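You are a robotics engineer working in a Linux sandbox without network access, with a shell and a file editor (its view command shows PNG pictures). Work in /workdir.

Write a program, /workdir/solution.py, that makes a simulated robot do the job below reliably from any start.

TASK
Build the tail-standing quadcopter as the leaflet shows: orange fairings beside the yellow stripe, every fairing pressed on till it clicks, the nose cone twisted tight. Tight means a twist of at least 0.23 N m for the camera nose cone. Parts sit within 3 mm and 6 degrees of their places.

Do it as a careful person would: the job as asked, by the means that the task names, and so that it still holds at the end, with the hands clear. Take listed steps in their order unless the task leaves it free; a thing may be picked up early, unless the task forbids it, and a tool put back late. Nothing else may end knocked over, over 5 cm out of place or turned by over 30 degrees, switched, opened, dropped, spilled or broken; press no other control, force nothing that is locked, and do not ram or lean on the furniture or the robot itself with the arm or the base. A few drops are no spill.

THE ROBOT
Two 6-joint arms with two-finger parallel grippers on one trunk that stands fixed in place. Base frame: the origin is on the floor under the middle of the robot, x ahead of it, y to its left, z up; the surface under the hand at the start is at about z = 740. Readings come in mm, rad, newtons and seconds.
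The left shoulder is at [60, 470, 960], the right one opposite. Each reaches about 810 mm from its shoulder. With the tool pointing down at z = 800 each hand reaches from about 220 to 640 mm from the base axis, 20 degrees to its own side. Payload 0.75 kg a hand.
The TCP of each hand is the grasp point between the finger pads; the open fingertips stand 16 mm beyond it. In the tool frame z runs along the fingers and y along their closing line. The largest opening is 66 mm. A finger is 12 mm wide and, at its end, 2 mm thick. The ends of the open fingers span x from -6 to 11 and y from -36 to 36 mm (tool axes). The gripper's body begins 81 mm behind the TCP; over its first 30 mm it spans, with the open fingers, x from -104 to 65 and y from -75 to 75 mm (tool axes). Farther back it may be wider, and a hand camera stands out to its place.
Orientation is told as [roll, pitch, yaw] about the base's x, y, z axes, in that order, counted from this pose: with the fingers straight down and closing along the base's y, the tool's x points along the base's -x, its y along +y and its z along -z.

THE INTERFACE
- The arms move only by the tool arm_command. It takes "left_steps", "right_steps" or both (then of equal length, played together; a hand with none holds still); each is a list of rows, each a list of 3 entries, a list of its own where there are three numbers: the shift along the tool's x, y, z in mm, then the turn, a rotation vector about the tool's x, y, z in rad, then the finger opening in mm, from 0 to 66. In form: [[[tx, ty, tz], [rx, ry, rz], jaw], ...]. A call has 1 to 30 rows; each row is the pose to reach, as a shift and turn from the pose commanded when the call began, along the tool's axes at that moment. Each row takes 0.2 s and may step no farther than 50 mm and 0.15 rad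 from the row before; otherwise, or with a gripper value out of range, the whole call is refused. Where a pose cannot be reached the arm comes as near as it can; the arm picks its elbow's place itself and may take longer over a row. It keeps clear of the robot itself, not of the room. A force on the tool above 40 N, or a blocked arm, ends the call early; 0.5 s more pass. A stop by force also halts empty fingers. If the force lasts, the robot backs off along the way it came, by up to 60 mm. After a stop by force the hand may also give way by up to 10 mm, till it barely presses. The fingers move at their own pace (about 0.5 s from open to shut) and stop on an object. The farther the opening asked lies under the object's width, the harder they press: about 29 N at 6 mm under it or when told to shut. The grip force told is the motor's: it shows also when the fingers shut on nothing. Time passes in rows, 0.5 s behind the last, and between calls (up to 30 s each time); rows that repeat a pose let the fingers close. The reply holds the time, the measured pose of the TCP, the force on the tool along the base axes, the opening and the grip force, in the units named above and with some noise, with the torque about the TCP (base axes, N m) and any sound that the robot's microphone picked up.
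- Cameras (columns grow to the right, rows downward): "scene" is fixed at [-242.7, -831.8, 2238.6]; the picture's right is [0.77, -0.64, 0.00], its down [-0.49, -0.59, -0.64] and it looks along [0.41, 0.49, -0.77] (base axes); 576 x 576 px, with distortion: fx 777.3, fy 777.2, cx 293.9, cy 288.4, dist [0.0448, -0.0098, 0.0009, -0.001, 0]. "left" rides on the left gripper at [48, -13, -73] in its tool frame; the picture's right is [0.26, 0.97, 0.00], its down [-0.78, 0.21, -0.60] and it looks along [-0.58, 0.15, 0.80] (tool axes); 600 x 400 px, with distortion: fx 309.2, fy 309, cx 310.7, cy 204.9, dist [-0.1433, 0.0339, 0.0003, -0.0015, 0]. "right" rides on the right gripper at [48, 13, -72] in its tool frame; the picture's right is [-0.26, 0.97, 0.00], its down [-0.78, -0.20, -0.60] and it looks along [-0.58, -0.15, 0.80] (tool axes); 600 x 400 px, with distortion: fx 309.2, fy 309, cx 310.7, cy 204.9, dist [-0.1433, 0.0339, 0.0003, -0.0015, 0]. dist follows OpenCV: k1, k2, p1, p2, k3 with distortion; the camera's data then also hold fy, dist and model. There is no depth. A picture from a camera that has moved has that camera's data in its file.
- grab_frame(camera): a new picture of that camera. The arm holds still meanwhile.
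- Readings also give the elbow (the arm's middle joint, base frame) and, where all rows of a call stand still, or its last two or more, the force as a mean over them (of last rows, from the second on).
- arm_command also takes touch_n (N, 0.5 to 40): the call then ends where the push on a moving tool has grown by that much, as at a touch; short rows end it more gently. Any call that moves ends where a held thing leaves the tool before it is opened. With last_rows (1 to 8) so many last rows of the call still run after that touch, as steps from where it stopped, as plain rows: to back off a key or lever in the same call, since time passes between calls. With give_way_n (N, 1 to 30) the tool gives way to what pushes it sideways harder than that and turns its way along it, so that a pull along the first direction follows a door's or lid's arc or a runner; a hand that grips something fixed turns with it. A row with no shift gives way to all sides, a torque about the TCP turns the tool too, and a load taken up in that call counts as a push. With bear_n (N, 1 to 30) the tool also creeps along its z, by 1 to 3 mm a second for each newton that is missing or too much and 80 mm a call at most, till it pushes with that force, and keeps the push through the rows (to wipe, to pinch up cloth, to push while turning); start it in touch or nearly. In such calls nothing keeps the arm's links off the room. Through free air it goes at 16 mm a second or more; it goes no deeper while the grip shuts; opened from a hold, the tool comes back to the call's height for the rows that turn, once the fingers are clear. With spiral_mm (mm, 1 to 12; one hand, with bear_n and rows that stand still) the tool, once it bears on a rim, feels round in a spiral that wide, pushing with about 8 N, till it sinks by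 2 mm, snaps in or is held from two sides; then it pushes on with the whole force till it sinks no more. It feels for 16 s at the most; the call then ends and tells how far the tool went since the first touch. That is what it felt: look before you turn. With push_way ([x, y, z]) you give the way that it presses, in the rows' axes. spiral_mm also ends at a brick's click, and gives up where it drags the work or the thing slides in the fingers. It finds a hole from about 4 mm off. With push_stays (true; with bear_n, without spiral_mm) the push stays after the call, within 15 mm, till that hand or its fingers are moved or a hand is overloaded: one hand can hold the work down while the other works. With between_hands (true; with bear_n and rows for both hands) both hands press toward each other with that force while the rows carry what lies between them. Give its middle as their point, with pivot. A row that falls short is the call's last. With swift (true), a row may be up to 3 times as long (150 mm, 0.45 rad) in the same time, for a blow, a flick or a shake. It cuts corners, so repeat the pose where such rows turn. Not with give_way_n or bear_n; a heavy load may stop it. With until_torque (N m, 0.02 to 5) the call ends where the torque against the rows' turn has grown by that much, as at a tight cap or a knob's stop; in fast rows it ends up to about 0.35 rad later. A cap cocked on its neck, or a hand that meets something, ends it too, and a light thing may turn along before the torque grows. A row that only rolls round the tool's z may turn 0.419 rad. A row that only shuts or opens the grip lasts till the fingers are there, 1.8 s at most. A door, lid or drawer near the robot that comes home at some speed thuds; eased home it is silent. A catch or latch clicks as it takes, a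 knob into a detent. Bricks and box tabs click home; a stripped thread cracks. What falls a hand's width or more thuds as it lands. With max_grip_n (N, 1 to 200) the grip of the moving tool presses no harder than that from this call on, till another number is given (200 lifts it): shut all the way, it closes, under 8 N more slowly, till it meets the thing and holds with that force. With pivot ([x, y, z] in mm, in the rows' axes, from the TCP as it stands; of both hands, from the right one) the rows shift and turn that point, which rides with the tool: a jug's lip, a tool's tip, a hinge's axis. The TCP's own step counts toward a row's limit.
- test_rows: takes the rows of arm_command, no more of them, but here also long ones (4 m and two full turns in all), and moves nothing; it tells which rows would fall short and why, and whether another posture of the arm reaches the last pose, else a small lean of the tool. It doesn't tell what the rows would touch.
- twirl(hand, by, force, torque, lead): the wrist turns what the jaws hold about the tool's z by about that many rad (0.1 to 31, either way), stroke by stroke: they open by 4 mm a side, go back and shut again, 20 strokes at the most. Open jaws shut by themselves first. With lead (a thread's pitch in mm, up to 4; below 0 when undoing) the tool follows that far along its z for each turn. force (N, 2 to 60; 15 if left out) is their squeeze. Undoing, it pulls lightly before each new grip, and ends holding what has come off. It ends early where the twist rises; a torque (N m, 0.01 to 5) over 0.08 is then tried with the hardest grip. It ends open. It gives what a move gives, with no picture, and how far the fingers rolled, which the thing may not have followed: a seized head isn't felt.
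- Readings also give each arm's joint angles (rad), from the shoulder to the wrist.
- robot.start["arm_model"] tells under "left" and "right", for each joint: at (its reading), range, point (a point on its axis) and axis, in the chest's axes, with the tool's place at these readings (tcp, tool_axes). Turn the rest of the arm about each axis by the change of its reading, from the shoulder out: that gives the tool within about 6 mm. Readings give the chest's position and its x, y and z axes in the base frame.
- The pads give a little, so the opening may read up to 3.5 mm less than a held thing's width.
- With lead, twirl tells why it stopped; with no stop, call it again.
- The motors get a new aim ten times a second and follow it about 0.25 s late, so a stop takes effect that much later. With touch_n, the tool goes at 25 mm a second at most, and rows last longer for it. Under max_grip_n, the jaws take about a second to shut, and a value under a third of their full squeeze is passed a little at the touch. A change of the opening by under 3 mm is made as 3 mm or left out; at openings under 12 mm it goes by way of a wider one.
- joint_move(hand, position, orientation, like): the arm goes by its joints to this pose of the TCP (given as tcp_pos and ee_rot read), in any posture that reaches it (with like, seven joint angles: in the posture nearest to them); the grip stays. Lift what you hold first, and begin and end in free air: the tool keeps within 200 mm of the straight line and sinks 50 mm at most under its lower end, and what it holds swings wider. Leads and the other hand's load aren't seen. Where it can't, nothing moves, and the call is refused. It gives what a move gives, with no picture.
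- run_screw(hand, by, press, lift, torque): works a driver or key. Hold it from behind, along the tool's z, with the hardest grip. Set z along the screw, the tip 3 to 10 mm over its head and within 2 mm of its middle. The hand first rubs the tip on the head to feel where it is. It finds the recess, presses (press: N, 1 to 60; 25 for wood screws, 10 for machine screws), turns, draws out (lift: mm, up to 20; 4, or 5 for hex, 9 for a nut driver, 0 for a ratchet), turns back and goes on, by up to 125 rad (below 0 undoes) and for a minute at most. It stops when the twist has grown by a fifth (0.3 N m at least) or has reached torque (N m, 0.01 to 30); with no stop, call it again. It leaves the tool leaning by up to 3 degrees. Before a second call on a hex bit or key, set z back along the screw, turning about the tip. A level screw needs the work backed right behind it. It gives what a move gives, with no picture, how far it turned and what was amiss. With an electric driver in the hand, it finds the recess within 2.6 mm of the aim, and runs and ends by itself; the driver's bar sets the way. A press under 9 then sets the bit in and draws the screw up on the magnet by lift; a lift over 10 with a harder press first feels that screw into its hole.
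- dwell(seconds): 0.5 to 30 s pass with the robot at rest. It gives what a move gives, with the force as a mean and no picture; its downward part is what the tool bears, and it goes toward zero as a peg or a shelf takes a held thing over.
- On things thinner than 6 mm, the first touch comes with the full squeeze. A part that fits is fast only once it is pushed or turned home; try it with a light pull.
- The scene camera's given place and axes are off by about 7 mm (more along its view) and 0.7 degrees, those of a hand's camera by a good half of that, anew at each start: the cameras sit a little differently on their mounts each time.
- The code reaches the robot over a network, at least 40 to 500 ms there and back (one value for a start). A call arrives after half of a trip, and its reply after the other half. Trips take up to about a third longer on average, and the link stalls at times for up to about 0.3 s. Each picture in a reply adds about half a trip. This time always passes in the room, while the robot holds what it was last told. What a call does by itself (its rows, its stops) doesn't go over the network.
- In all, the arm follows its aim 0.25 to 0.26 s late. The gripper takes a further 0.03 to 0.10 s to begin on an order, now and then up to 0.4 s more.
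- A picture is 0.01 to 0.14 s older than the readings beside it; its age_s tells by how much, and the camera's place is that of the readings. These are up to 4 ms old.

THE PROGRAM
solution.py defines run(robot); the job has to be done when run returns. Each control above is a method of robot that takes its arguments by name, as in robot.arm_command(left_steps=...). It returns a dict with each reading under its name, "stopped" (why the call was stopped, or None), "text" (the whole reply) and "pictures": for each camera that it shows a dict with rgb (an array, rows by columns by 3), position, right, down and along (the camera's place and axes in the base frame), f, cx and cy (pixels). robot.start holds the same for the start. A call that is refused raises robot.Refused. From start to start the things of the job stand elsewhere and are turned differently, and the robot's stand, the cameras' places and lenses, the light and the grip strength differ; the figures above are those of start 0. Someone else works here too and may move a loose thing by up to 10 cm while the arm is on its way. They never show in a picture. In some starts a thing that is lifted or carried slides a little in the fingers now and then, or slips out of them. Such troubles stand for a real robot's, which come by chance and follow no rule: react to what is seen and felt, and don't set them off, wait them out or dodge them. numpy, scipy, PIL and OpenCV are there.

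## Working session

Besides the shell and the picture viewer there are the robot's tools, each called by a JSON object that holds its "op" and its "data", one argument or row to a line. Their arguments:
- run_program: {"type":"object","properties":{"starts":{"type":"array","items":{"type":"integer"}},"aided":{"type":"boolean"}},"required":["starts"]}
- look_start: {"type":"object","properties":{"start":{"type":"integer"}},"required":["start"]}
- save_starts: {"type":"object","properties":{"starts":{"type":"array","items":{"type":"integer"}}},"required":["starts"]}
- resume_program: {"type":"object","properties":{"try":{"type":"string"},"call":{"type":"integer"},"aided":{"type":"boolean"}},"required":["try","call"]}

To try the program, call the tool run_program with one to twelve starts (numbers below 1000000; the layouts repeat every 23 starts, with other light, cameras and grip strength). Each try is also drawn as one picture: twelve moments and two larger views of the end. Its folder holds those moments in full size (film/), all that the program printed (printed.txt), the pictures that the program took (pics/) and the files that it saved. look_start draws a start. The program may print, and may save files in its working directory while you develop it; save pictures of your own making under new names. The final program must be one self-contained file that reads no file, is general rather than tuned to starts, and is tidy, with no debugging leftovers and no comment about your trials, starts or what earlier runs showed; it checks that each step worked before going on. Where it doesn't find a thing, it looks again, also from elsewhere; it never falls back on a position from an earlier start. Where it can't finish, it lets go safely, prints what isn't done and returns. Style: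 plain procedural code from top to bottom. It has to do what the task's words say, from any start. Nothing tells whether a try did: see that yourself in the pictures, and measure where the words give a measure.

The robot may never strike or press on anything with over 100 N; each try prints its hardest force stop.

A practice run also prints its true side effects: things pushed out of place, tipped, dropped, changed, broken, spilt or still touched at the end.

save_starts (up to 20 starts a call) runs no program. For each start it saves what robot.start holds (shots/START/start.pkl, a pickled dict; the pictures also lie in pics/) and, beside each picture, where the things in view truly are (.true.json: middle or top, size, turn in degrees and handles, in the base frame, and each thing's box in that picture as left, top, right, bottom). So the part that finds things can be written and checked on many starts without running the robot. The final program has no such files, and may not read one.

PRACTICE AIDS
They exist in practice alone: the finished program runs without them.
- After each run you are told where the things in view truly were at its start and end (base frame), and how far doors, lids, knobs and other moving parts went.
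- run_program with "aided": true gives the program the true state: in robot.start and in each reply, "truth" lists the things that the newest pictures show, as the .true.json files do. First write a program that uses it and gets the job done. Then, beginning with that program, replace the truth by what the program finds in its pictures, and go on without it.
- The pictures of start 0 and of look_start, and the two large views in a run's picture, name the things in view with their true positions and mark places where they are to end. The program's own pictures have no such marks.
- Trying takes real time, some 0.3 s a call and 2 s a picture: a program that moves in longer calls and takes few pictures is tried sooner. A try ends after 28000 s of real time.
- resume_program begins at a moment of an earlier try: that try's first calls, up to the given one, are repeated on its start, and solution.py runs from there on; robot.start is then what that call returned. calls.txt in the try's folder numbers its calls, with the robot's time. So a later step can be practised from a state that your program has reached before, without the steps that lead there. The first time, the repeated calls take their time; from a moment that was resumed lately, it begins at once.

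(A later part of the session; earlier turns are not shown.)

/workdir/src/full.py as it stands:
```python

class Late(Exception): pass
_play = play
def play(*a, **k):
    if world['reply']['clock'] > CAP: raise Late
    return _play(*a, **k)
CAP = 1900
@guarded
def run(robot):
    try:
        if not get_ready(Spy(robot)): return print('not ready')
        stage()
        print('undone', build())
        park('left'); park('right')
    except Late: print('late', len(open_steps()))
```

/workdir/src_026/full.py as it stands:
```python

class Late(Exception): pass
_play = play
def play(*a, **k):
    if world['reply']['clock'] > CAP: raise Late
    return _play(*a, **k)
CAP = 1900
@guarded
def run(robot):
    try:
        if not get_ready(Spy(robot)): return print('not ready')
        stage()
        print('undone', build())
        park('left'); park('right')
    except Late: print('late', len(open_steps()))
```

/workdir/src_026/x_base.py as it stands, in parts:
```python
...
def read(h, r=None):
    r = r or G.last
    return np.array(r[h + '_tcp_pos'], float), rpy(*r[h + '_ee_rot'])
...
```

View /workdir/v/a.png

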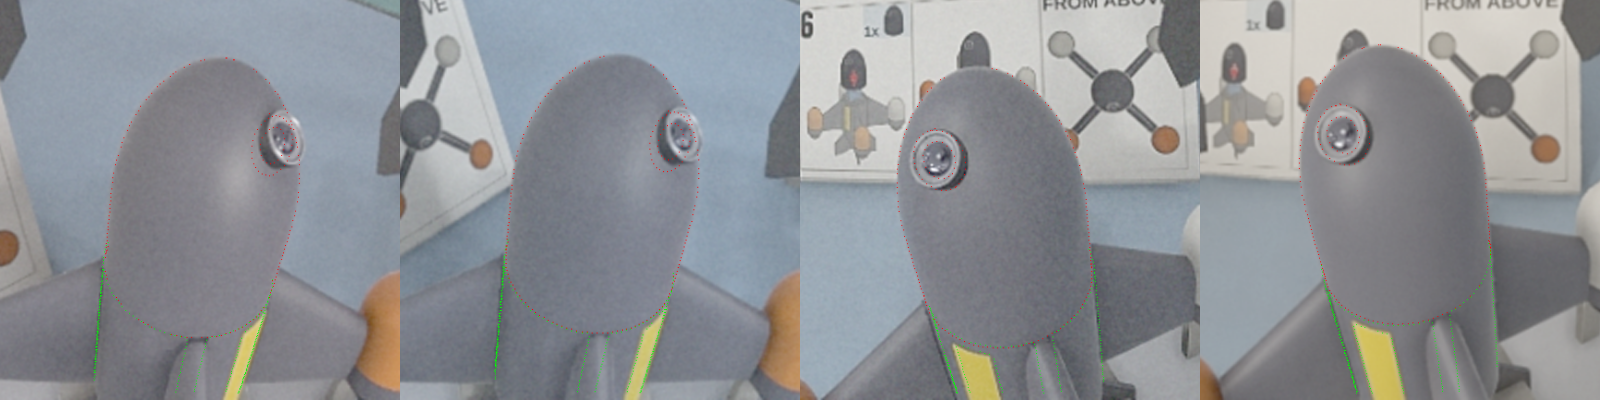

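```bash
cd /workdir && ./mk.sh dbg.py full.py && (python3 -m pyflakes solution.py 2>&1 | head -20); cat src/plan.py
```

```text
python3.13: No module named pyflakes
# ---------------------------------------------------------------- where parts go, and how a hand gets them there

TIP = np.array([3.3, 0, 13])
LOOK_BACK = 95.0
LEANS, WING_LEANS = (12, 24, 33, 40, 46, 51, 56, 62, 68), (0, 10, 20, 30, 38, 45, 51, 56, 61, 66)
RIGHTING_LEANS, SHIFTING_LEANS = (44, 50, 56, 62), (75, 90, 105, 120, 135)


def pinch(point, headings, leans, width, openings, cost=0.0, lying=False, short=0.0):
    """Grasps with the fingertips at a point of a part, or short of it; T is the tool's pose in the part's frame.

    width is what the jaws then read, and openings are the roomy and the tight one to come with."""
    angles = itertools.product(headings, np.radians(leans), (0, np.pi) if lying else (0,))
    return [dict(T=pose(point - R @ (TIP + [0, 0, short]), R), point=np.array(point, float), width=width, openings=openings,
                 cost=cost, lying=lying) for R in itertools.starmap(leaning, angles)]


CONE_HEADINGS = np.arange(24) * np.pi / 12
FAIRING_GRASPS = (pinch((0, 0, 14), [0], LEANS, 33.6, (48, 41)) + pinch((0, 0, 23), [0], LEANS, 33.6, (48, 41), 1)
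                  + pinch((0, 0, 28), [0, np.pi / 48], LEANS[-4:], 30.5, (44, 37), 4, short=9)
                  + pinch((0, 0, 15), [0], RIGHTING_LEANS + SHIFTING_LEANS, 33.6, (52, 44), lying=True))
GRASPS = dict(
    wing=(pinch((24, 0, 26), [0, np.pi], WING_LEANS, 11.4, (32, 21)) + pinch((20, 0, 37), [0, np.pi], WING_LEANS, 11.4, (32, 21), 0.4)
          + pinch((26.9, 3, 24), [-QUARTER_TURN], RIGHTING_LEANS + (75, 90), 52.5, (66, 62), lying=True)
          + pinch((26.9, -3, 24), [QUARTER_TURN], RIGHTING_LEANS + (75, 90), 52.5, (66, 62), lying=True)),
    motor=(pinch((0, 0, 13), [0], LEANS, 12.3, (24, 20)) + pinch((0, 0, 13), [0], RIGHTING_LEANS + (68,), 12.3, (36, 24), lying=True)
           + pinch((0, 0, -11), [0], SHIFTING_LEANS, 20.5, (42, 32), lying=True)),
    orange=FAIRING_GRASPS,
    white=FAIRING_GRASPS,
    battery=(pinch((0, 0, 58), [0], LEANS, 26.8, (46, 39)) + pinch((0, 0, 66), [0], LEANS, 26.8, (46, 39), 1)
             + pinch((0, 0, 58), [-0.3, 0.3], LEANS, 26.8, (46, 39), 3) + pinch((0, 0, 66), [-0.3, 0.3], LEANS, 26.8, (46, 39), 4)
             + pinch((0, 0, 45), [0], RIGHTING_LEANS + SHIFTING_LEANS, 26.8, (46, 39), lying=True)),
    cone=(pinch((0, 0, 22), CONE_HEADINGS, LEANS, 54.5, (66, 62)) + pinch((0, 0, 33), CONE_HEADINGS, LEANS, 54.5, (66, 62), 1)
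          + pinch((0, 0, 43), CONE_HEADINGS, LEANS, 53.5, (66, 62), 3)
          + pinch((0, 0, 43), CONE_HEADINGS, LEANS[-4:], 52.0, (66, 62), 4, short=9)
          + pinch((0, 0, 26), [np.pi], RIGHTING_LEANS + SHIFTING_LEANS, 54.5, (66, 62), lying=True)))
# The point of each part that leads into its seat.
FEET = dict(dict.fromkeys(GRASPS, (0, 0, 0)), wing=(2.1, 0, 0), motor=(0, 0, MOTOR_FOOT))
# For each sort of seat, in mm above a part's place there: where its foot meets the rim, how far down it must
# come to be surely in, and how far down it must be led before it may be let go.
SEATS = dict(slot=(71, 58, 50), ring=(22.4, 18, 13), stand=(22.4, 18, 10), cap=(FLANGE_TOP, 2.8, 0), bay=(56, 52, 25), nose=(6, 4.4, 3),
             table=(0, 0, 0))
BEARERS = dict(ring='slot', cap='ring')


def table_seat(T):
    return 'table', tuple(T.flat)


def seat_pose(seat):
    """Where a part ends in a seat."""
    sort, k = seat
    if sort == 'table':
        return np.reshape(k, (4, 4))
    if sort == 'stand':
        return bearer_of(seat)['T'] @ pose((STAND_SEATS[k], 0, STAND_HEIGHT))
    if sort == 'ring':
        return levelled(bearer_of(seat)['T'] @ pose((RING_PLACE, 0, RING_HEIGHT)))
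    if sort == 'cap':
        return levelled(bearer_of(seat)['T'])
    if sort == 'slot':
        return world['fuselage'] @ pose(R=Rz(DIAGONALS[k])) @ pose((RAIL_PLACE, 0, SLOT_FLOOR))
    if sort == 'bay':
        return world['fuselage'] @ pose((0, 0, BAY_FLOOR), Rz(DIAGONALS[0]))
    return world['fuselage'] @ pose((0, 0, SHOULDER_RING), Rz(QUARTER_TURN))


def steps():
    """The leaflet's steps as (kind, seat); within each step the seats far from the robot come first."""
    far_first = sorted(range(4), key=lambda k: -(Rz(world['stripe'] + DIAGONALS[k])[:2, 0] @ [1, 0.1]))
    return ([('wing', ('slot', k)) for k in far_first] + [('motor', ('ring', k)) for k in far_first]
            + [('orange' if np.cos(DIAGONALS[k]) < 0 else 'white', ('cap', k)) for k in far_first]
            + [('battery', ('bay', 0)), ('cone', ('nose', 0))])


def bearer_of(seat):
    """The thing that a seat is part of, unless that is the fuselage or the table."""
    if seat[0] == 'stand':
        return next(iter(things_of('stand')), None)
    return thing_at(BEARERS[seat[0]], seat[1]) if seat[0] in BEARERS else None


def seat_exists(seat):
    return bearer_of(seat) is not None or seat[0] not in ('stand', *BEARERS)


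def vacant_seats(kind):
    """The seats for a kind of part that exist by now and are empty."""
    seats = [('stand', k) for k in range(4) if kind == 'motor']
    seats += [seat for part, seat in steps() if part == kind] if world['ready'] else []
    return [seat for seat in seats if seat_exists(seat) and not thing_at(*seat)]


def holds_for(kind, lying, leans=None):
    """Holds (hand, number of the grasp) for a standing or a lying part, if wanted only those that lean within a range of degrees."""
    low, high = leans or (0, 180)
    return [(hand, number) for hand in HANDS for number, grasp in enumerate(GRASPS[kind])
            if grasp['lying'] == lying and low - 1 < np.degrees(np.arccos(-grasp['T'][2, 2])) < high + 1]


def backed(T, distance):
    """A tool pose drawn back along the fingers; a hand that leans far over its camera is righted a little on the way."""
    lean = np.arccos(np.clip(-T[2, 2], -1, 1)) * (T[2, 0] < 0)
    return T @ pose((0, 0, -distance), Ry(0.45 * max(lean - 0.45, 0) * distance / LOOK_BACK))


def strain(q):
    """How awkward a posture is: nearly stretched, with a straight wrist, or much twisted."""
    beyond = np.maximum([0.75 - q[2], 0.55 - q[4], q[4] - 1.9, abs(q[3]) - 1.1, abs(q[5]) - 1.5], 0)
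    return ((beyond / [0.22, 0.22, 0.2, 1.0, 1.0]) ** 2).sum()


def crowding(hand, q, opening, solids, slack=0.0):
    """How tight the room around the hand is; endless where it might touch."""
    balls = balls_of(hand, q, opening)
    room = (np.minimum(gaps(balls, solids), balls[:, 2] - balls[:, 3] - world['jig'][2, 3] + 0.2 * MARGINS) + slack + world['slack']) / MARGINS
    fingers = 2 * len(FINGER_BALLS)
    lack = np.maximum([1 - room[:fingers].min(), 1 - room[fingers:].min()], 0)
    return np.inf if lack.max() > 0.75 else 4 * (lack ** 2).sum()


def station_cost(hand, tool, rise, opening, width, solids, limit=np.inf, slack=0.0):
    """The cost of opening and shutting the fingers at a tool pose that the hand reaches along them or from rise mm above."""
    reach = 602.0 + 0.7 * min(slack + world['slack'], 2)
    q = joints_for(hand, tool, reach)
    over = None if q is None else joints_for(hand, raised(tool, rise), reach + 0.5)
    if over is None:
        return np.inf
    cost = max(strain(q), strain(over)) + 0.7 * (1 + tool[2, 2])
    if cost < limit:
        cost += max(crowding(hand, q, jaws, solids, slack) for jaws in (opening, width))
    for distance in (25, 55, LOOK_BACK):
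        q = joints_for(hand, backed(tool, distance), reach) if cost < limit else None
        if q is None:
            return np.inf
        cost += 0.3 * crowding(hand, q, opening, solids, slack)
    return cost


def best_station(hand, kind, T, grasp, rise, solids, tight, slack=0.0):
    """The best way to have a part at T in this grasp: its cost, the turn of the part about its axis, and the jaws' opening."""
    spins = np.arange(0, FULL - 0.01, KINDS[kind]['period'] or np.pi / 24)
    tools = T @ np.array([pose(R=Rz(spin)) for spin in spins]) @ grasp['T']
    spans = np.linalg.norm(tools[:, :3, 3] - HAND_LENGTH * tools[:, :3, 2] - arms[hand]['shoulder'], axis=1)
    best = np.inf, 0.0, 66
    for k in np.argsort(spans):
        if spans[k] < 620 and tools[k, 2, 2] < -0.3 and abs(tools[k, 2, 1]) < 0.3:
            for opening, extra in zip(grasp['openings'], (0, tight)):
                if extra < best[0]:
                    cost = station_cost(hand, tools[k], rise, opening, grasp['width'], solids, best[0] - extra, slack)
                    best = min(best, (cost + extra, spins[k], opening))
    return best


def stations(kind, T, rise, holds, solids, tight=1.0):
    """The best station for each of the holds that will do for a part at T."""
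    found = {}
    for hand, number in holds:
        if np.linalg.norm(T[:3, 3] - arms[hand]['shoulder']) < 850:
            cost, spin, opening = best_station(hand, kind, T, GRASPS[kind][number], rise + 10, solids, tight)
            if cost < np.inf:
                found[hand, number] = cost + GRASPS[kind][number]['cost'], spin, opening
    return found


def placings(kind, seat, holds, solids, tight=1.0):
    """The stations for letting a part go in a seat."""
    rim, _, free = SEATS[seat[0]]
    return stations(kind, raised(seat_pose(seat), free), rim - free, holds, solids, tight)


def depth_of(thing):
    """How far a part must rise to be out of its seat."""
    return max(SEATS[thing['seat'][0]][0] - gap(thing['T'], seat_pose(thing['seat']))[2], 0) if thing['seat'] else 0


def least_cost(options):
    return min(options.values(), default=(np.inf,))[0]


def surroundings(*left_out, more=()):
    return solids_of(bodies_but(*left_out) + [(TRUNK, pose())] + list(more))


def pickings(thing, solids):
    """The stations for picking a part up; holds that failed on it cost more."""
    found = stations(thing['kind'], thing['T'], depth_of(thing), holds_for(thing['kind'], is_lying(thing['T'])), solids)
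    return {hold: (cost + 0.5 * len(thing['misses']) + thing['misses'].count(hold), *rest) for hold, (cost, *rest) in found.items()}


def stopovers(kind, rest, solids):
    """Free seats in which a part may wait, upright or in another rest, each with a cost for nearness to other things."""
    if kind == 'motor' and rest is None:
        return [(seat, 0.0) for seat in vacant_seats(kind) if seat[0] == 'stand']
    period = KINDS[kind]['period'] if rest is None else FULL
    found = []
    for x, y in itertools.product(range(295, 600, 55), range(-480, 481, 60)):
        for yaw in np.arange(0, period - 0.01, np.pi / 6) if period else [0.0]:
            T = pose((x, y, world['jig'][2, 3]), Rz(yaw)) @ (pose() if rest is None else rest)
            room = gaps(balls_in(KINDS[kind]['shape'], T), solids, 70.0).min()
            if room > 22:
                found.append((table_seat(T), ((70 - room) / 45) ** 2))
    return found


def cheapest(options, count):
    """The cheapest few holds of each hand."""
    ranked = sorted(options, key=options.get)
    return [hold for hand in HANDS for hold in [hold for hold in ranked if hold[0] == hand][:count]]


def move_of(cost, thing, hold, station, seat):
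    grasp = GRASPS[thing['kind']][hold[1]]
    grasp = dict(grasp, T=pose(R=Rz(station[1])) @ grasp['T'])
    return dict(cost=cost, thing=thing, hold=hold, hand=hold[0], grasp=grasp, opening=station[2], seat=seat)


def cheapest_move(moves):
    return min(filter(None, moves), key=lambda move: move['cost'], default=None)


def plan_stopover(thing, picking, onward, rest=None, future=()):
    """The best move to a stopover from which one of the onward holds, each with its further cost, can take the part."""
    kind, solids, later = thing['kind'], surroundings(thing), surroundings(thing, more=future)
    first, best = cheapest(picking, 4), None
    for stop, nearness in sorted(stopovers(kind, rest, later) if picking else [], key=lambda entry: entry[1]):
        limit = best['cost'] - 0.1 - least_cost(picking) - nearness if best else np.inf
        holds = [hold for hold in onward if onward[hold] < limit]
        taking = stations(kind, seat_pose(stop), SEATS[stop[0]][0], holds, later)
        further = min((cost + onward[hold] for hold, (cost, _, _) in taking.items()), default=np.inf)
        if further < limit and np.abs(gap(seat_pose(stop), thing['T']) / [20, 20, 20, 0.2, 0.2, 0.2]).max() > 1:
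            putting = placings(kind, stop, first, solids)
            best = cheapest_move([best] + [move_of(picking[hold][0] + cost + nearness + further, thing, hold, picking[hold], stop)
                                           for hold, (cost, _, _) in putting.items()])
    return best


def plan_move(things, seat, placing):
    """The next move that brings one of the standing things toward the seat: straight there, or to a stopover first."""
    picks = [(thing, pickings(thing, surroundings(thing))) for thing in things]
    best = cheapest_move(move_of(station[0] + placing[hold][0], thing, hold, station, seat)
                         for thing, picking in picks for hold, station in picking.items() if hold in placing)
    thing, picking = min(picks, key=lambda pick: least_cost(pick[1]))
    if least_cost(picking) + least_cost(placing) + 2.5 < (best['cost'] if best else np.inf):
        detour = plan_stopover(thing, picking, {hold: placing[hold][0] + 2.5 for hold in cheapest(placing, 3)})
        best = cheapest_move([best, detour and detour['seat'] != seat and detour])
    return best


def finished_shapes():
    """The wings and fairings as they will stand on the fuselage."""
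    wings = [seat_pose(('slot', k)) for k in range(4)]
    return [(WING, T) for T in wings] + [(FAIRING, T @ pose((RING_PLACE, 0, RING_HEIGHT))) for T in wings]


def loose_parts():
    return [thing for thing in things_of(*GRASPS) if thing['seat'] is None]


def plan_opening(thing, picking):
    """A move that stands a part up in the open or, if it lies awkwardly for that, lays it down better."""
    kind, future = thing['kind'], finished_shapes()
    easy = [hold for hold in holds_for(kind, False, (30, 33)) if GRASPS[kind][hold[1]]['cost'] == 0]
    easy = dict.fromkeys(easy[::len(easy) // 8 + 1], 0.0)
    if not is_lying(thing['T']):
        return plan_stopover(thing, picking, easy, None, future)
    righting = holds_for(kind, True, (0, 68))
    move = plan_stopover(thing, {hold: picking[hold] for hold in righting if hold in picking}, easy, None, future)
    if move is None or move['cost'] > 7:
        move = cheapest_move([move, plan_stopover(thing, picking, dict.fromkeys(holds_for(kind, True, (56, 56)), 4.0), rest_of(thing), future)])
    return move


def plan_clearing(thing):
    """A move that sets a part in the open or, where no hand gets at it, the neighbour that is most in the way."""
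    picking = pickings(thing, surroundings(thing))
    moves = [plan_opening(thing, picking)]
    if moves[0] is None or least_cost(picking) > 4:
        neighbours = [near for near in loose_parts() if near is not thing and np.linalg.norm((near['T'] - thing['T'])[:3, 3]) < 170]
        gains = [(least_cost(pickings(thing, surroundings(thing, near))), np.linalg.norm((near['T'] - thing['T'])[:3, 3]), k)
                 for k, near in enumerate(neighbours)]
        for cost, _, k in sorted(gains):
            if moves[0] is None or cost < least_cost(picking) - 2:
                move = plan_opening(neighbours[k], pickings(neighbours[k], surroundings(neighbours[k])))
                if move:
                    return move
    return moves[0]


def shut_in_part():
    """A part that can hardly be picked up once the wings stand on the fuselage, the one that is easiest now."""
    costs = []
    for thing in loose_parts():
        if thing['kind'] != 'wing':
            later = least_cost(pickings(thing, surroundings(thing, more=finished_shapes())))
            now = least_cost(pickings(thing, surroundings(thing))) if later > 2.5 else later
            if later == np.inf or later > now + 1.5:
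                costs.append((now, thing))
    return min(costs, key=lambda entry: entry[0], default=(0, None))[1]


# ---------------------------------------------------------------- travelling

def moving_balls(hand, q):
    """Spheres for the arm and for what it holds."""
    arm = arms[hand]
    balls = balls_of(hand, q, max(arm['jaw'], arm['width']))
    held = arm['held']
    return np.vstack([balls, balls_in(KINDS[held['kind']]['shape'], tool_at(hand, q) @ held['grip'])]) if held else balls


def ascent(hand, q, floor):
    """Joint vectors that lead up from q till the hand and its load are above the floor."""
    balls, T = moving_balls(hand, q), tool_at(hand, q)
    height = floor - (balls[:, 2] - balls[:, 3]).min()
    return straight(hand, T, within_reach(hand, raised(T, height), 600.0), 25.0) if height > 3 else []


def travel(hand, goal):
    """Go up, across and down to a joint vector, no higher than is needed to pass over everything."""
    arm, table = arms[hand], world['jig'][2, 3]
    solids = surroundings(arm['held'])
    apart = balls_of(other(hand), arms[other(hand)]['q'], 66)
    best = 0.0, None
    for floor in (100, 165, 220, 290):
        up, down = ascent(hand, arm['q'], table + floor), ascent(hand, goal, table + floor)
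        if up is None or down is None:
            continue
        first, last = ([arm['q']] + up)[-1], ([goal] + down)[-1]
        across = np.linspace(first, last, int(np.abs(last - first).max() / 0.04) + 2)
        room = min([30.0] + [5 * gaps(moving_balls(hand, q), solids).min() for q in up + down])
        for k, q in enumerate(across):
            balls = moving_balls(hand, q)
            spare = min(gaps(balls, solids).min(), (balls[:, 2] - balls[:, 3]).min() - table - 70,
                        (cdist(balls[:, :3], apart[:, :3]) - balls[:, 3:] - apart[:, 3]).min())
            room = min(room, spare * (2 if k in (0, len(across) - 1) else 1))
        if room > best[0]:
            best = room, up + [first, last] + down[::-1] + [goal]
        if room > 20:
            break
    note('travel', floor, best[0])
    return best[1] is not None and drive(hand, best[1], 35.0 if arm['held'] else 45.0)


def rest_posture(hand, eye):
    """A posture beside the table in which the arm hides least of it from the eye."""
    rays = unit(table_grid(50) - eye)

    def shade(q):
        balls = balls_of(hand, q, 66)
        return (np.linalg.norm(np.cross(rays[:, None], balls[:, :3] - eye), axis=2) < balls[:, 3] + 15).any(1).sum() + abs(q[0])

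    side = np.sign(arms[hand]['shoulder'][1])
    return min((np.array([side * swing, tilt, 2.15, 0, 1.3, 0]) for swing in (0.3, 0.6, 0.9, 1.2) for tilt in (-0.75, -0.45)), key=shade)


def park(hand):
    return np.abs(arms[hand]['q'] - arms[hand]['rest']).max() < 0.1 or travel(hand, arms[hand]['rest'])
```

```bash
cd /workdir && cat > lint.py <<'EOF'
import ast,builtins,symtable,sys,re
src=open('solution.py').read(); top=symtable.symtable(src,'s','exec')
G={s.get_name() for s in top.get_symbols() if s.is_assigned() or s.is_imported() or s.is_namespace()}|set(dir(builtins))
used=set()
def walk(t):
    for s in t.get_symbols():
        if s.is_referenced() and (s.is_global() or t is top):
            used.add(s.get_name())
            if s.get_name() not in G: print('UNDEFINED',s.get_name(),'in',t.get_name())
        if t is not top and s.is_local() and not s.is_referenced() and s.get_name()!='_' and not any(s.get_name() in c.get_identifiers() for c in t.get_children()): print('unused local',s.get_name(),'in',t.get_name())
    for c in t.get_children(): walk(c)
walk(top)
print('unused:',sorted(G-used-set(dir(builtins))))
EOF
python3 lint.py
```

```text
unused local level in add_box
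unused local normal in add_lathe
unused local .0 in genexpr
unused local normals in pixel_slopes
unused local base in pixel_slopes
unused local clear in edge_maps
unused local angle in edge_maps
unused local .0 in genexpr
unused local shape in match
unused local others in match
unused local .0 in genexpr
unused local hand in rows_between
unused local pace in play
unused local back in play
unused local .0 in genexpr
unused local hand in straight
unused local .0 in genexpr
unused local back in hover
unused local aims in hover
unused local trim in hover
unused local arm in ease
unused local aim in bear
unused local .0 in genexpr
unused local hand in fingers_of
unused local points in balls_of
unused local share in balls_of
unused local kinds in things_of
unused local .0 in genexpr
unused local gone in forget
unused local .0 in genexpr
unused local left_out in bodies_but
unused local .0 in genexpr
unused local .0 in genexpr
unused local .0 in genexpr
unused local .0 in genexpr
unused local close in best_guess
unused local point in pinch
unused local width in pinch
unused local openings in pinch
unused local cost in pinch
unused local short in pinch
unused local kind in vacant_seats
unused local kind in holds_for
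unused local lying in holds_for
unused local low in holds_for
unused local high in holds_for
unused local .0 in genexpr
unused local count in cheapest
unused local ranked in cheapest
unused local hand in cheapest
unused local .0 in genexpr
unused local .0 in genexpr
unused local .0 in genexpr
unused local .0 in genexpr
unused local view in face_cone
unused local others in face_cone
unused local .0 in genexpr
unused local hinted in seek
unused local .0 in genexpr
unused local .0 in genexpr
unused local solids in plan_stroke
unused local axis in stroke
unused local earlier in plan_step
unused local __init__ in Spy
unused local __getattr__ in Spy
unused local light in snapshot
unused local .0 in genexpr
unused local name in truth
unused local .0 in genexpr
unused local .0 in genexpr
unused: ['D', 'checkpoint', 'finger_shape', 'os', 'restore', 'run', 'sys', 'tag', 'truth', 'wrap']
```

{"op": "run_program", "data": {
  "starts": [70,71,72,81,84,85,86,90]
}}

```text
start 70: the program ran to its end; ended at 1216 s after 653 calls; force stops 0; side effects: none; picture: runs/034_start70/film.png
truly, at the start (base frame, mm): wing middle [577.0, 123.0, 772.0], turned -33.0 degrees; wing motor middle [320.0, -119.0, 771.0], turned 38.0 degrees; wing middle [485.0, 238.0, 772.0], turned 11.0 degrees; wing motor middle [353.0, -161.0, 771.0], turned 38.0 degrees; wing middle [579.0, 304.0, 772.0], turned -6.0 degrees; wing motor middle [386.0, -204.0, 771.0], turned 38.0 degrees; wing middle [567.0, 390.0, 772.0], turned 41.0 degrees; wing motor middle [419.0, -246.0, 771.0], turned 38.0 degrees; blue battery middle [641.0, -166.0, 777.0], turned -46.0 degrees; white fairing middle [512.0, -232.0, 761.0], turned 28.0 degrees; white fairing middle [647.0, -254.0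, 761.0], turned 18.0 degrees; orange fairing middle [511.0, -145.0, 761.0], turned -5.0 degrees; orange fairing middle [514.0, -320.0, 761.0], turned -28.0 degrees; camera nose cone middle [744.0, -196.0, 778.0], turned -64.0 degrees; striped fuselage middle [525.0, 0.0, 812.0], turned -90.0 degrees; motor stand middle [370.0, -182.0, 759.0], turned -52.0 degrees
truly, at the end (base frame, mm): wing middle [569.0, -44.0, 838.0], turned -45.0 degrees; wing middle [570.0, 44.0, 838.0], turned 45.0 degrees; wing middle [481.0, -44.0, 838.0], turned -135.0 degrees; wing motor middle [462.0, -64.0, 811.0], turned 85.0 degrees; wing middle [481.0, 44.0, 838.0], turned 135.0 degrees; wing motor middle [462.0, 64.0, 811.0], turned 65.0 degrees; blue battery middle [525.0, 0.0, 858.0], turned -46.0 degrees; white fairing middle [588.0, -64.0, 839.0], turned 168.0 degrees; white fairing middle [589.0, 63.0, 839.0], turned 85.0 degrees; orange fairing middle [462.0, 64.0, 839.0], turned -118.0 degrees; orange fairing middle [461.0, -63.0, 839.0], turned 32.0 degrees; camera nose cone middle [525.0, 0.0, 909.0], turned -91.0 degrees
undone []
real 1255 {'joint_move': 1, 'arm_command': 1012, 'grab_frame': 158, 'dwell': 15}

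start 71: the program ran to its end; ended at 1441 s after 619 calls; force stops 0; side effects: none; picture: runs/034_start71/film.png
truly, at the start (base frame, mm): wing middle [558.0, 116.0, 772.0], turned 1.0 degrees; wing motor middle [366.0, -72.0, 771.0], turned 15.0 degrees; wing middle [553.0, 206.0, 772.0], turned 18.0 degrees; wing motor middle [380.0, -124.0, 771.0], turned 15.0 degrees; wing middle [455.0, 301.0, 772.0], turned -3.0 degrees; wing motor middle [394.0, -176.0, 771.0], turned 15.0 degrees; wing middle [653.0, 295.0, 772.0], turned 30.0 degrees; wing motor middle [408.0, -228.0, 771.0], turned 15.0 degrees; blue battery middle [652.0, -194.0, 777.0], turned -31.0 degrees; white fairing middle [512.0, -179.0, 761.0], turned -35.0 degrees; white fairing middle [487.0, -312.0, 761.0], turned 13.0 degrees; orange fairing middle [610.0, -89.0, 761.0], turned -12.0 degrees; orange fairing middle [507.0, -242.0, 761.0], turned 9.0 degrees; camera nose cone middle [698.0, -263.0, 778.0], turned -80.0 degrees; motor stand middle [387.0, -150.0, 759.0], turned -75.0 degrees; striped fuselage middle [525.0, 0.0, 812.0], turned -90.0 degrees
truly, at the end (base frame, mm): wing middle [480.0, -44.0, 838.0], turned -135.0 degrees; wing middle [481.0, 45.0, 838.0], turned 134.0 degrees; wing middle [569.0, 44.0, 838.0], turned 44.0 degrees; wing middle [569.0, -44.0, 838.0], turned -46.0 degrees; wing motor middle [461.0, -62.0, 811.0], turned -46.0 degrees; white fairing middle [589.0, 63.0, 839.0], turned -34.0 degrees; white fairing middle [588.0, -64.0, 839.0], turned 0.0 degrees; orange fairing middle [461.0, -63.0, 839.0], turned 61.0 degrees; orange fairing middle [461.0, 65.0, 839.0], turned -119.0 degrees; camera nose cone middle [525.0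, 0.0, 909.0], turned -92.0 degrees
undone []
real 1399 {'joint_move': 1, 'arm_command': 1111, 'grab_frame': 175, 'dwell': 22}

start 72: the program ran to its end; ended at 1081 s after 588 calls; force stops 0; side effects: none; picture: runs/034_start72/film.png
truly, at the start (base frame, mm): wing middle [493.0, 62.0, 772.0], turned 19.0 degrees; wing motor middle [502.0, -246.0, 771.0], turned -3.0 degrees; wing middle [552.0, 133.0, 772.0], turned 7.0 degrees; wing motor middle [499.0, -300.0, 771.0], turned -3.0 degrees; wing middle [543.0, 201.0, 772.0], turned 6.0 degrees; wing motor middle [496.0, -354.0, 771.0], turned -3.0 degrees; wing middle [536.0, 310.0, 772.0], turned 7.0 degrees; wing motor middle [494.0, -408.0, 771.0], turned -3.0 degrees; blue battery middle [670.0, -306.0, 777.0], turned -26.0 degrees; white fairing middle [642.0, -232.0, 761.0], turned 27.0 degrees; white fairing middle [604.0, -479.0, 761.0], turned -29.0 degrees; orange fairing middle [594.0, -291.0, 761.0], turned 6.0 degrees; orange fairing middle [637.0, -405.0, 761.0], turned -1.0 degrees; camera nose cone middle [742.0, -315.0, 778.0], turned -84.0 degrees; motor stand middle [498.0, -327.0, 759.0], turned -93.0 degrees; striped fuselage middle [525.0, -100.0, 812.0], turned -90.0 degrees
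truly, at the end (base frame, mm): wing middle [570.0, -56.0, 838.0], turned 44.0 degrees; wing motor middle [589.0, -37.0, 811.0], turned -40.0 degrees; wing middle [570.0, -144.0, 838.0], turned -44.0 degrees; wing motor middle [589.0, -163.0, 811.0], turned -76.0 degrees; wing middle [481.0, -144.0, 838.0], turned -135.0 degrees; wing motor middle [462.0, -163.0, 811.0], turned -52.0 degrees; wing middle [481.0, -55.0, 838.0], turned 135.0 degrees; wing motor middle [462.0, -36.0, 811.0], turned 131.0 degrees; blue battery middle [525.0, -100.0, 858.0], turned 44.0 degrees; white fairing middle [589.0, -163.0, 839.0], turned 93.0 degrees; white fairing middle [590.0, -37.0, 839.0], turned 30.0 degrees; orange fairing middle [461.0, -163.0, 839.0], turned -62.0 degrees; orange fairing middle [462.0, -36.0, 839.0], turned -94.0 degrees; camera nose cone middle [525.0, -100.0, 909.0], turned -91.0 degrees
undone []
real 1145 {'joint_move': 2, 'arm_command': 950, 'grab_frame': 129, 'dwell': 12}

start 81: the program ran to its end; ended at 1484 s after 704 calls; force stops 0; side effects: none; picture: runs/034_start81/film.png
truly, at the start (base frame, mm): wing middle [486.0, 124.0, 772.0], turned 22.0 degrees; wing motor middle [375.0, -211.0, 771.0], turned 33.0 degrees; wing middle [549.0, 213.0, 772.0], turned -8.0 degrees; wing motor middle [404.0, -256.0, 771.0], turned 33.0 degrees; wing middle [532.0, 271.0, 772.0], turned -2.0 degrees; wing motor middle [434.0, -301.0, 771.0], turned 33.0 degrees; wing middle [491.0, 363.0, 772.0], turned -19.0 degrees; wing motor middle [464.0, -346.0, 771.0], turned 33.0 degrees; blue battery middle [644.0, -168.0, 777.0], turned -37.0 degrees; white fairing middle [572.0, -237.0, 761.0], turned 32.0 degrees; white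 fairing middle [702.0, -325.0, 761.0], turned 29.0 degrees; orange fairing middle [559.0, -118.0, 761.0], turned -15.0 degrees; orange fairing middle [568.0, -331.0, 761.0], turned -25.0 degrees; camera nose cone middle [745.0, -180.0, 778.0], turned -102.0 degrees; motor stand middle [419.0, -278.0, 759.0], turned -57.0 degrees; striped fuselage middle [525.0, 0.0, 812.0], turned -90.0 degrees
truly, at the end (base frame, mm): wing middle [480.0, 44.0, 838.0], turned 135.0 degrees; wing middle [569.0, -44.0, 838.0], turned -45.0 degrees; wing motor middle [461.0, -64.0, 811.0], turned -13.0 degrees; wing middle [569.0, 44.0, 838.0], turned 45.0 degrees; wing motor middle [461.0, 63.0, 811.0], turned -9.0 degrees; wing middle [481.0, -44.0, 838.0], turned -134.0 degrees; white fairing middle [589.0, 63.0, 839.0], turned 132.0 degrees; white fairing middle [588.0, -64.0, 839.0], turned 60.0 degrees; orange fairing middle [461.0, 63.0, 839.0], turned -109.0 degrees; orange fairing middle [462.0, -64.0, 839.0], turned 28.0 degrees; camera nose cone middle [525.0, 0.0, 909.0], turned -91.0 degrees; motor stand middle [418.0, -278.0, 759.0], turned -57.0 degrees
undone []
real 1489 {'joint_move': 2, 'arm_command': 1202, 'grab_frame': 182, 'dwell': 20}

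start 84: the program ran to its end; ended at 1101 s after 496 calls; force stops 0; side effects: none; picture: runs/034_start84/film.png
truly, at the start (base frame, mm): wing middle [435.0, 144.0, 772.0], turned 25.0 degrees; wing motor middle [336.0, -192.0, 771.0], turned 38.0 degrees; wing middle [479.0, 215.0, 772.0], turned 5.0 degrees; wing motor middle [369.0, -235.0, 771.0], turned 38.0 degrees; wing middle [434.0, 296.0, 772.0], turned -32.0 degrees; wing motor middle [401.0, -277.0, 771.0], turned 38.0 degrees; wing middle [463.0, 405.0, 772.0], turned -15.0 degrees; wing motor middle [434.0, -320.0, 771.0], turned 38.0 degrees; blue battery middle [638.0, -175.0, 777.0], turned -69.0 degrees; white fairing middle [654.0, -122.0, 761.0], turned 3.0 degrees; white fairing middle [639.0, -361.0, 761.0], turned 34.0 degrees; orange fairing middle [637.0, -53.0, 761.0], turned -34.0 degrees; orange fairing middle [573.0, -223.0, 761.0], turned 16.0 degrees; camera nose cone middle [688.0, -260.0, 778.0], turned -57.0 degrees; striped fuselage middle [525.0, 0.0, 812.0], turned -90.0 degrees
truly, at the end (base frame, mm): wing middle [570.0, 44.0, 838.0], turned 45.0 degrees; wing motor middle [589.0, 64.0, 811.0], turned 43.0 degrees; wing middle [571.0, -44.0, 838.0], turned -44.0 degrees; wing middle [481.0, -44.0, 838.0], turned -136.0 degrees; wing motor middle [590.0, -63.0, 811.0], turned 95.0 degrees; wing middle [482.0, 45.0, 838.0], turned 134.0 degrees; wing motor middle [463.0, 64.0, 811.0], turned 87.0 degrees; blue battery middle [292.0, 56.0, 777.0], turned 30.0 degrees; white fairing middle [590.0, -63.0, 839.0], turned 108.0 degrees; white fairing middle [589.0, 64.0, 839.0], turned -143.0 degrees; orange fairing middle [675.0, -2.0, 761.0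], turned -179.0 degrees; orange fairing middle [463.0, 64.0, 839.0], turned -81.0 degrees; camera nose cone middle [688.0, -260.0, 778.0], turned -57.0 degrees; motor stand middle [385.0, -256.0, 759.0], turned -52.0 degrees
undone ['orange in cap 2', 'battery in bay 0', 'cone in nose 0']
real 1078 {'joint_move': 1, 'arm_command': 834, 'grab_frame': 142, 'dwell': 15}

start 85: the program ran to its end; ended at 1821 s after 863 calls; force stops 0; side effects: none; picture: runs/034_start85/film.png
truly, at the start (base frame, mm): wing middle [420.0, 103.0, 772.0], turned -12.0 degrees; wing motor middle [428.0, -108.0, 771.0], turned 17.0 degrees; wing middle [552.0, 138.0, 772.0], turned -2.0 degrees; wing motor middle [443.0, -160.0, 771.0], turned 17.0 degrees; wing middle [503.0, 277.0, 772.0], turned -18.0 degrees; wing motor middle [459.0, -212.0, 771.0], turned 17.0 degrees; wing middle [498.0, 412.0, 772.0], turned -24.0 degrees; wing motor middle [475.0, -263.0, 771.0], turned 17.0 degrees; blue battery middle [638.0, -130.0, 777.0], turned -70.0 degrees; white fairing middle [650.0, -237.0, 761.0], turned 8.0 degrees; white fairing middle [579.0, -232.0, 761.0], turned -38.0 degrees; orange fairing middle [577.0, -146.0, 761.0], turned -3.0 degrees; orange fairing middle [587.0, -302.0, 761.0], turned 1.0 degrees; camera nose cone middle [753.0, -171.0, 778.0], turned -65.0 degrees; motor stand middle [451.0, -186.0, 759.0], turned -73.0 degrees; striped fuselage middle [525.0, 0.0, 812.0], turned -90.0 degrees
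truly, at the end (base frame, mm): wing middle [570.0, -43.0, 838.0], turned -45.0 degrees; wing middle [570.0, 44.0, 838.0], turned 43.0 degrees; wing middle [481.0, -43.0, 838.0], turned -135.0 degrees; wing middle [481.0, 45.0, 838.0], turned 134.0 degrees; blue battery middle [525.0, 1.0, 858.0], turned -45.0 degrees; white fairing middle [589.0, -62.0, 839.0], turned 113.0 degrees; white fairing middle [590.0, 63.0, 839.0], turned 137.0 degrees; orange fairing middle [462.0, -63.0, 839.0], turned 27.0 degrees; orange fairing middle [462.0, 65.0, 839.0], turned 72.0 degrees; camera nose cone middle [564.0, -192.0, 766.0], turned 16.0 degrees
undone ['cone in nose 0']
real 1976 {'joint_move': 2, 'arm_command': 1604, 'grab_frame': 230, 'dwell': 21}

start 86: the program ran to its end; ended at 1900 s after 789 calls; force stops 0; side effects: ts motor2 is still touched; picture: runs/034_start86/film.png
truly, at the start (base frame, mm): wing middle [490.0, 37.0, 772.0], turned 20.0 degrees; wing motor middle [385.0, -225.0, 771.0], turned 15.0 degrees; wing middle [528.0, 130.0, 772.0], turned -6.0 degrees; wing motor middle [399.0, -277.0, 771.0], turned 15.0 degrees; wing middle [420.0, 188.0, 772.0], turned -33.0 degrees; wing motor middle [413.0, -329.0, 771.0], turned 15.0 degrees; wing middle [472.0, 291.0, 772.0], turned -5.0 degrees; wing motor middle [427.0, -381.0, 771.0], turned 15.0 degrees; blue battery middle [666.0, -274.0, 777.0], turned -57.0 degrees; white fairing middle [660.0, -210.0, 761.0], turned -25.0 degrees; white fairing middle [635.0, -376.0, 761.0], turned 29.0 degrees; orange fairing middle [600.0, -277.0, 761.0], turned -23.0 degrees; orange fairing middle [529.0, -429.0, 761.0], turned 18.0 degrees; camera nose cone middle [756.0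, -320.0, 778.0], turned -62.0 degrees; striped fuselage middle [525.0, -100.0, 812.0], turned -90.0 degrees
truly, at the end (base frame, mm): wing middle [570.0, -56.0, 838.0], turned 43.0 degrees; wing motor middle [590.0, -37.0, 811.0], turned -33.0 degrees; wing middle [568.0, -144.0, 838.0], turned -46.0 degrees; wing motor middle [586.0, -164.0, 811.0], turned -77.0 degrees; wing middle [480.0, -143.0, 838.0], turned -135.0 degrees; wing motor middle [596.0, -163.0, 853.0], turned 129.0 degrees; wing middle [480.0, -56.0, 838.0], turned 135.0 degrees; wing motor middle [398.0, -278.0, 771.0], turned 70.0 degrees; blue battery middle [666.0, -274.0, 777.0], turned -57.0 degrees; white fairing middle [590.0, -37.0, 839.0], turned 146.0 degrees; white fairing middle [514.0, -304.0, 761.0], turned -46.0 degrees; orange fairing middle [600.0, -277.0, 761.0], turned -23.0 degrees; orange fairing middle [529.0, -429.0, 761.0], turned 18.0 degrees; camera nose cone middle [756.0, -320.0, 778.0], turned -62.0 degrees; striped fuselage middle [525.0, -100.0, 812.0], turned -90.0 degrees; motor stand middle [405.0, -303.0, 759.0], turned -75.0 degrees
late 7
real 2322 {'joint_move': 2, 'arm_command': 1992, 'grab_frame': 210, 'dwell': 21}

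start 90: the program ran to its end; ended at 1272 s after 634 calls; force stops 0; side effects: none; picture: runs/034_start90/film.png
truly, at the start (base frame, mm): wing middle [426.0, 155.0, 772.0], turned -8.0 degrees; wing motor middle [461.0, -124.0, 771.0], turned -32.0 degrees; wing middle [586.0, 194.0, 772.0], turned 8.0 degrees; wing motor middle [433.0, -169.0, 771.0], turned -32.0 degrees; wing middle [455.0, 233.0, 772.0], turned 17.0 degrees; wing motor middle [404.0, -215.0, 771.0], turned -32.0 degrees; wing middle [438.0, 386.0, 772.0], turned 36.0 degrees; wing motor middle [376.0, -261.0, 771.0], turned -32.0 degrees; blue battery middle [692.0, -82.0, 777.0], turned -24.0 degrees; white fairing middle [538.0, -230.0, 761.0], turned -11.0 degrees; white fairing middle [553.0, -390.0, 761.0], turned 6.0 degrees; orange fairing middle [565.0, -163.0, 761.0], turned 23.0 degrees; orange fairing middle [477.0, -346.0, 761.0], turned 4.0 degrees; camera nose cone middle [661.0, -254.0, 778.0], turned -75.0 degrees; motor stand middle [419.0, -192.0, 759.0], turned -122.0 degrees; striped fuselage middle [525.0, 0.0, 812.0], turned -90.0 degrees
truly, at the end (base frame, mm): wing middle [481.0, -45.0, 838.0], turned -134.0 degrees; wing middle [570.0, -44.0, 838.0], turned -44.0 degrees; wing middle [481.0, 45.0, 838.0], turned 135.0 degrees; wing middle [570.0, 44.0, 838.0], turned 44.0 degrees; white fairing middle [589.0, -63.0, 839.0], turned -24.0 degrees; white fairing middle [590.0, 63.0, 839.0], turned 44.0 degrees; orange fairing middle [462.0, 64.0, 839.0], turned -50.0 degrees; orange fairing middle [462.0, -64.0, 839.0], turned -86.0 degrees; camera nose cone middle [525.0, 0.0, 909.0], turned -90.0 degrees
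undone []
real 1318 {'joint_move': 2, 'arm_command': 1042, 'grab_frame': 177, 'dwell': 20}
```

```bash
cd /workdir && cat nt.sh; for s in 84 85; do echo == $s; grep -E "MOVE|LOST|gone|not |replan|no station|set aside|NO BEARER|!!|found|reconsid|held up" runs/034_start$s/notes.txt | awk '$1>52' | cut -c1-130; done
```

```text
#!/bin/bash
grep -v -e recheck -e 'travel' -e ' jig ' -e 'found scene' $(ls -d runs/$1*)/notes.txt | cut -c1-${2:-150}
== 84
71 MOVE white right (table,570,-420,0,z1.0) 0.39 33.00 [658.3 -119.8 741.4]
89 MOVE orange right (table,570,-300,0,z1.0) 12.22 62.00 [642.0 -50.9 741.1]
91 replan orange [0.11 0.9 -0.5 -0.00 0.00 -0.00] inf
92 MOVE orange right (table,570,-300,0,z1.0) 12.41 56.00 [642.1 -50.0 740.6]
103 gone orange [642.3 -50.2 740.7] 0.82
103 found right orange [679.6 0.5 741.3] [0.00 -0.00 1.0] 1.40 0.88
103 MOVE wing right (slot,0) 1.96 45.00 [398.4 126.9 740.6]
132 MOVE wing left (slot,3) 0.81 38.00 [438.6 213.1 740.5]
160 MOVE wing left (table,570,300,90,z1.0) 2.73 0.00 [423.8 419.4 741.1]
180 MOVE wing left (slot,1) 0.10 20.00 [568.9 301.6 740.7]
208 MOVE wing left (table,350,0,-120,z1.0) 2.64 0.00 [399.7 321.6 740.6]
226 MOVE wing right (slot,2) 0.10 20.00 [353.1 -3.2 740.2]
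260 MOVE motor left (ring,0) 0.43 46.00 [341.6 -191.0 779.4]
287 MOVE motor right (ring,3) 0.92 33.00 [441.4 -318.5 779.5]
290 not sighted motor
292 MOVE motor right (ring,3) 0.96 33.00 [408.4 -275.7 779.1]
318 MOVE motor right (ring,1) 0.96 33.00 [374.8 -233.4 779.4]
320 not sighted motor
322 MOVE motor right (ring,1) 1.52 40.00 [441.4 -318.5 779.5]
345 MOVE motor right (ring,2) 0.53 12.00 [374.8 -233.4 779.4]
378 MOVE white right (table,295,-120,0,z1.0) 3.76 12.00 [645.6 -358.7 741.3]
397 MOVE white left (cap,0) 0.72 51.00 [295.7 -119.8 740.9]
424 !!  heard: snap
430 MOVE white right (cap,3) 1.58 51.00 [569.6 -420.0 740.8]
458 !!  heard: snap
464 MOVE orange right (cap,1) 1.34 56.00 [580.1 -219.3 740.0]
489 !!  heard: snap
== 85
53 MOVE wing left (table,295,180,90,z1.0) 3.94 0.00 [507.7 135.8 739.7]
73 MOVE wing right (slot,0) 0.65 45.00 [294.4 181.2 740.1]
101 MOVE wing left (slot,3) 0.74 38.00 [376.1 109.8 740.0]
127 MOVE wing left (slot,1) 2.12 20.00 [458.6 426.5 740.1]
157 MOVE wing left (table,295,0,-90,z1.0) 2.60 0.00 [461.0 287.1 739.7]
177 MOVE wing right (slot,2) 0.10 20.00 [295.6 0.9 740.1]
206 MOVE motor left (ring,0) 0.34 40.00 [425.4 -111.7 778.6]
240 MOVE motor right (ring,3) 0.51 40.00 [441.2 -163.0 777.4]
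270 MOVE motor right (ring,1) 0.57 40.00 [455.8 -214.0 777.7]
309 MOVE motor right (ring,2) 0.03 12.00 [470.9 -265.7 777.4]
337 MOVE white right (table,295,-180,0,z1.0) 5.25 12.00 [576.0 -236.4 739.6]
359 MOVE white left (cap,0) 2.25 56.00 [294.8 -179.4 740.4]
363 replan white [0.6 0.13 -0.4 -0.00 -0.00 0.00] inf
365 MOVE white left (cap,0) 3.13 46.00 [295.4 -179.3 740.1]
391 !!  heard: snap
397 MOVE white right (cap,3) 1.21 46.00 [647.3 -242.3 739.7]
420 !!  heard: snap
426 MOVE orange right (cap,1) 1.93 51.00 [573.9 -150.4 740.1]
428 replan orange [-0.5 1.2 -0.7 0.00 0.00 -0.00] inf
430 MOVE orange right (cap,1) 2.03 51.00 [583.6 -309.0 739.0]
459 !!  heard: snap
465 MOVE orange right (cap,2) 0.53 12.00 [573.5 -149.3 739.4]
487 !!  heard: snap
493 MOVE battery right (bay,0) 0.23 33.00 [636.1 -134.8 739.9]
532 MOVE cone right (nose,0) 4.99 62.00 [752.0 -177.5 738.2]
648 set aside (table,570,-180,120,z1.0) 1.82
657 gone cone [571.5 -181.5 740.1] 0.79
686 found right cone [581.9 -232.7 768.6] [-0.6 0.8 0.00] 0.98 0.49
687 MOVE cone right (table,295,-120,-60,z1.0) 0.76 50.00 [581.9 -232.7 768.6]
689 gone cone [581.9 -232.7 768.6] 0.79
689 not sighted cone
719 found right cone [582.3 -232.1 768.6] [-0.6 0.8 0.00] 1.10 0.51
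720 MOVE cone right (table,295,-120,-60,z1.0) 0.76 50.00 [582.3 -232.1 768.6]
722 gone cone [582.3 -232.1 768.6] 0.81
722 not sighted cone
752 found right cone [582.8 -231.1 768.2] [-0.6 0.8 0.00] 1.07 0.47
753 MOVE cone right (table,295,-120,-60,z1.0) 0.74 50.00 [582.8 -231.1 768.2]
755 gone cone [582.8 -231.1 768.2] 0.81
755 not sighted cone
```

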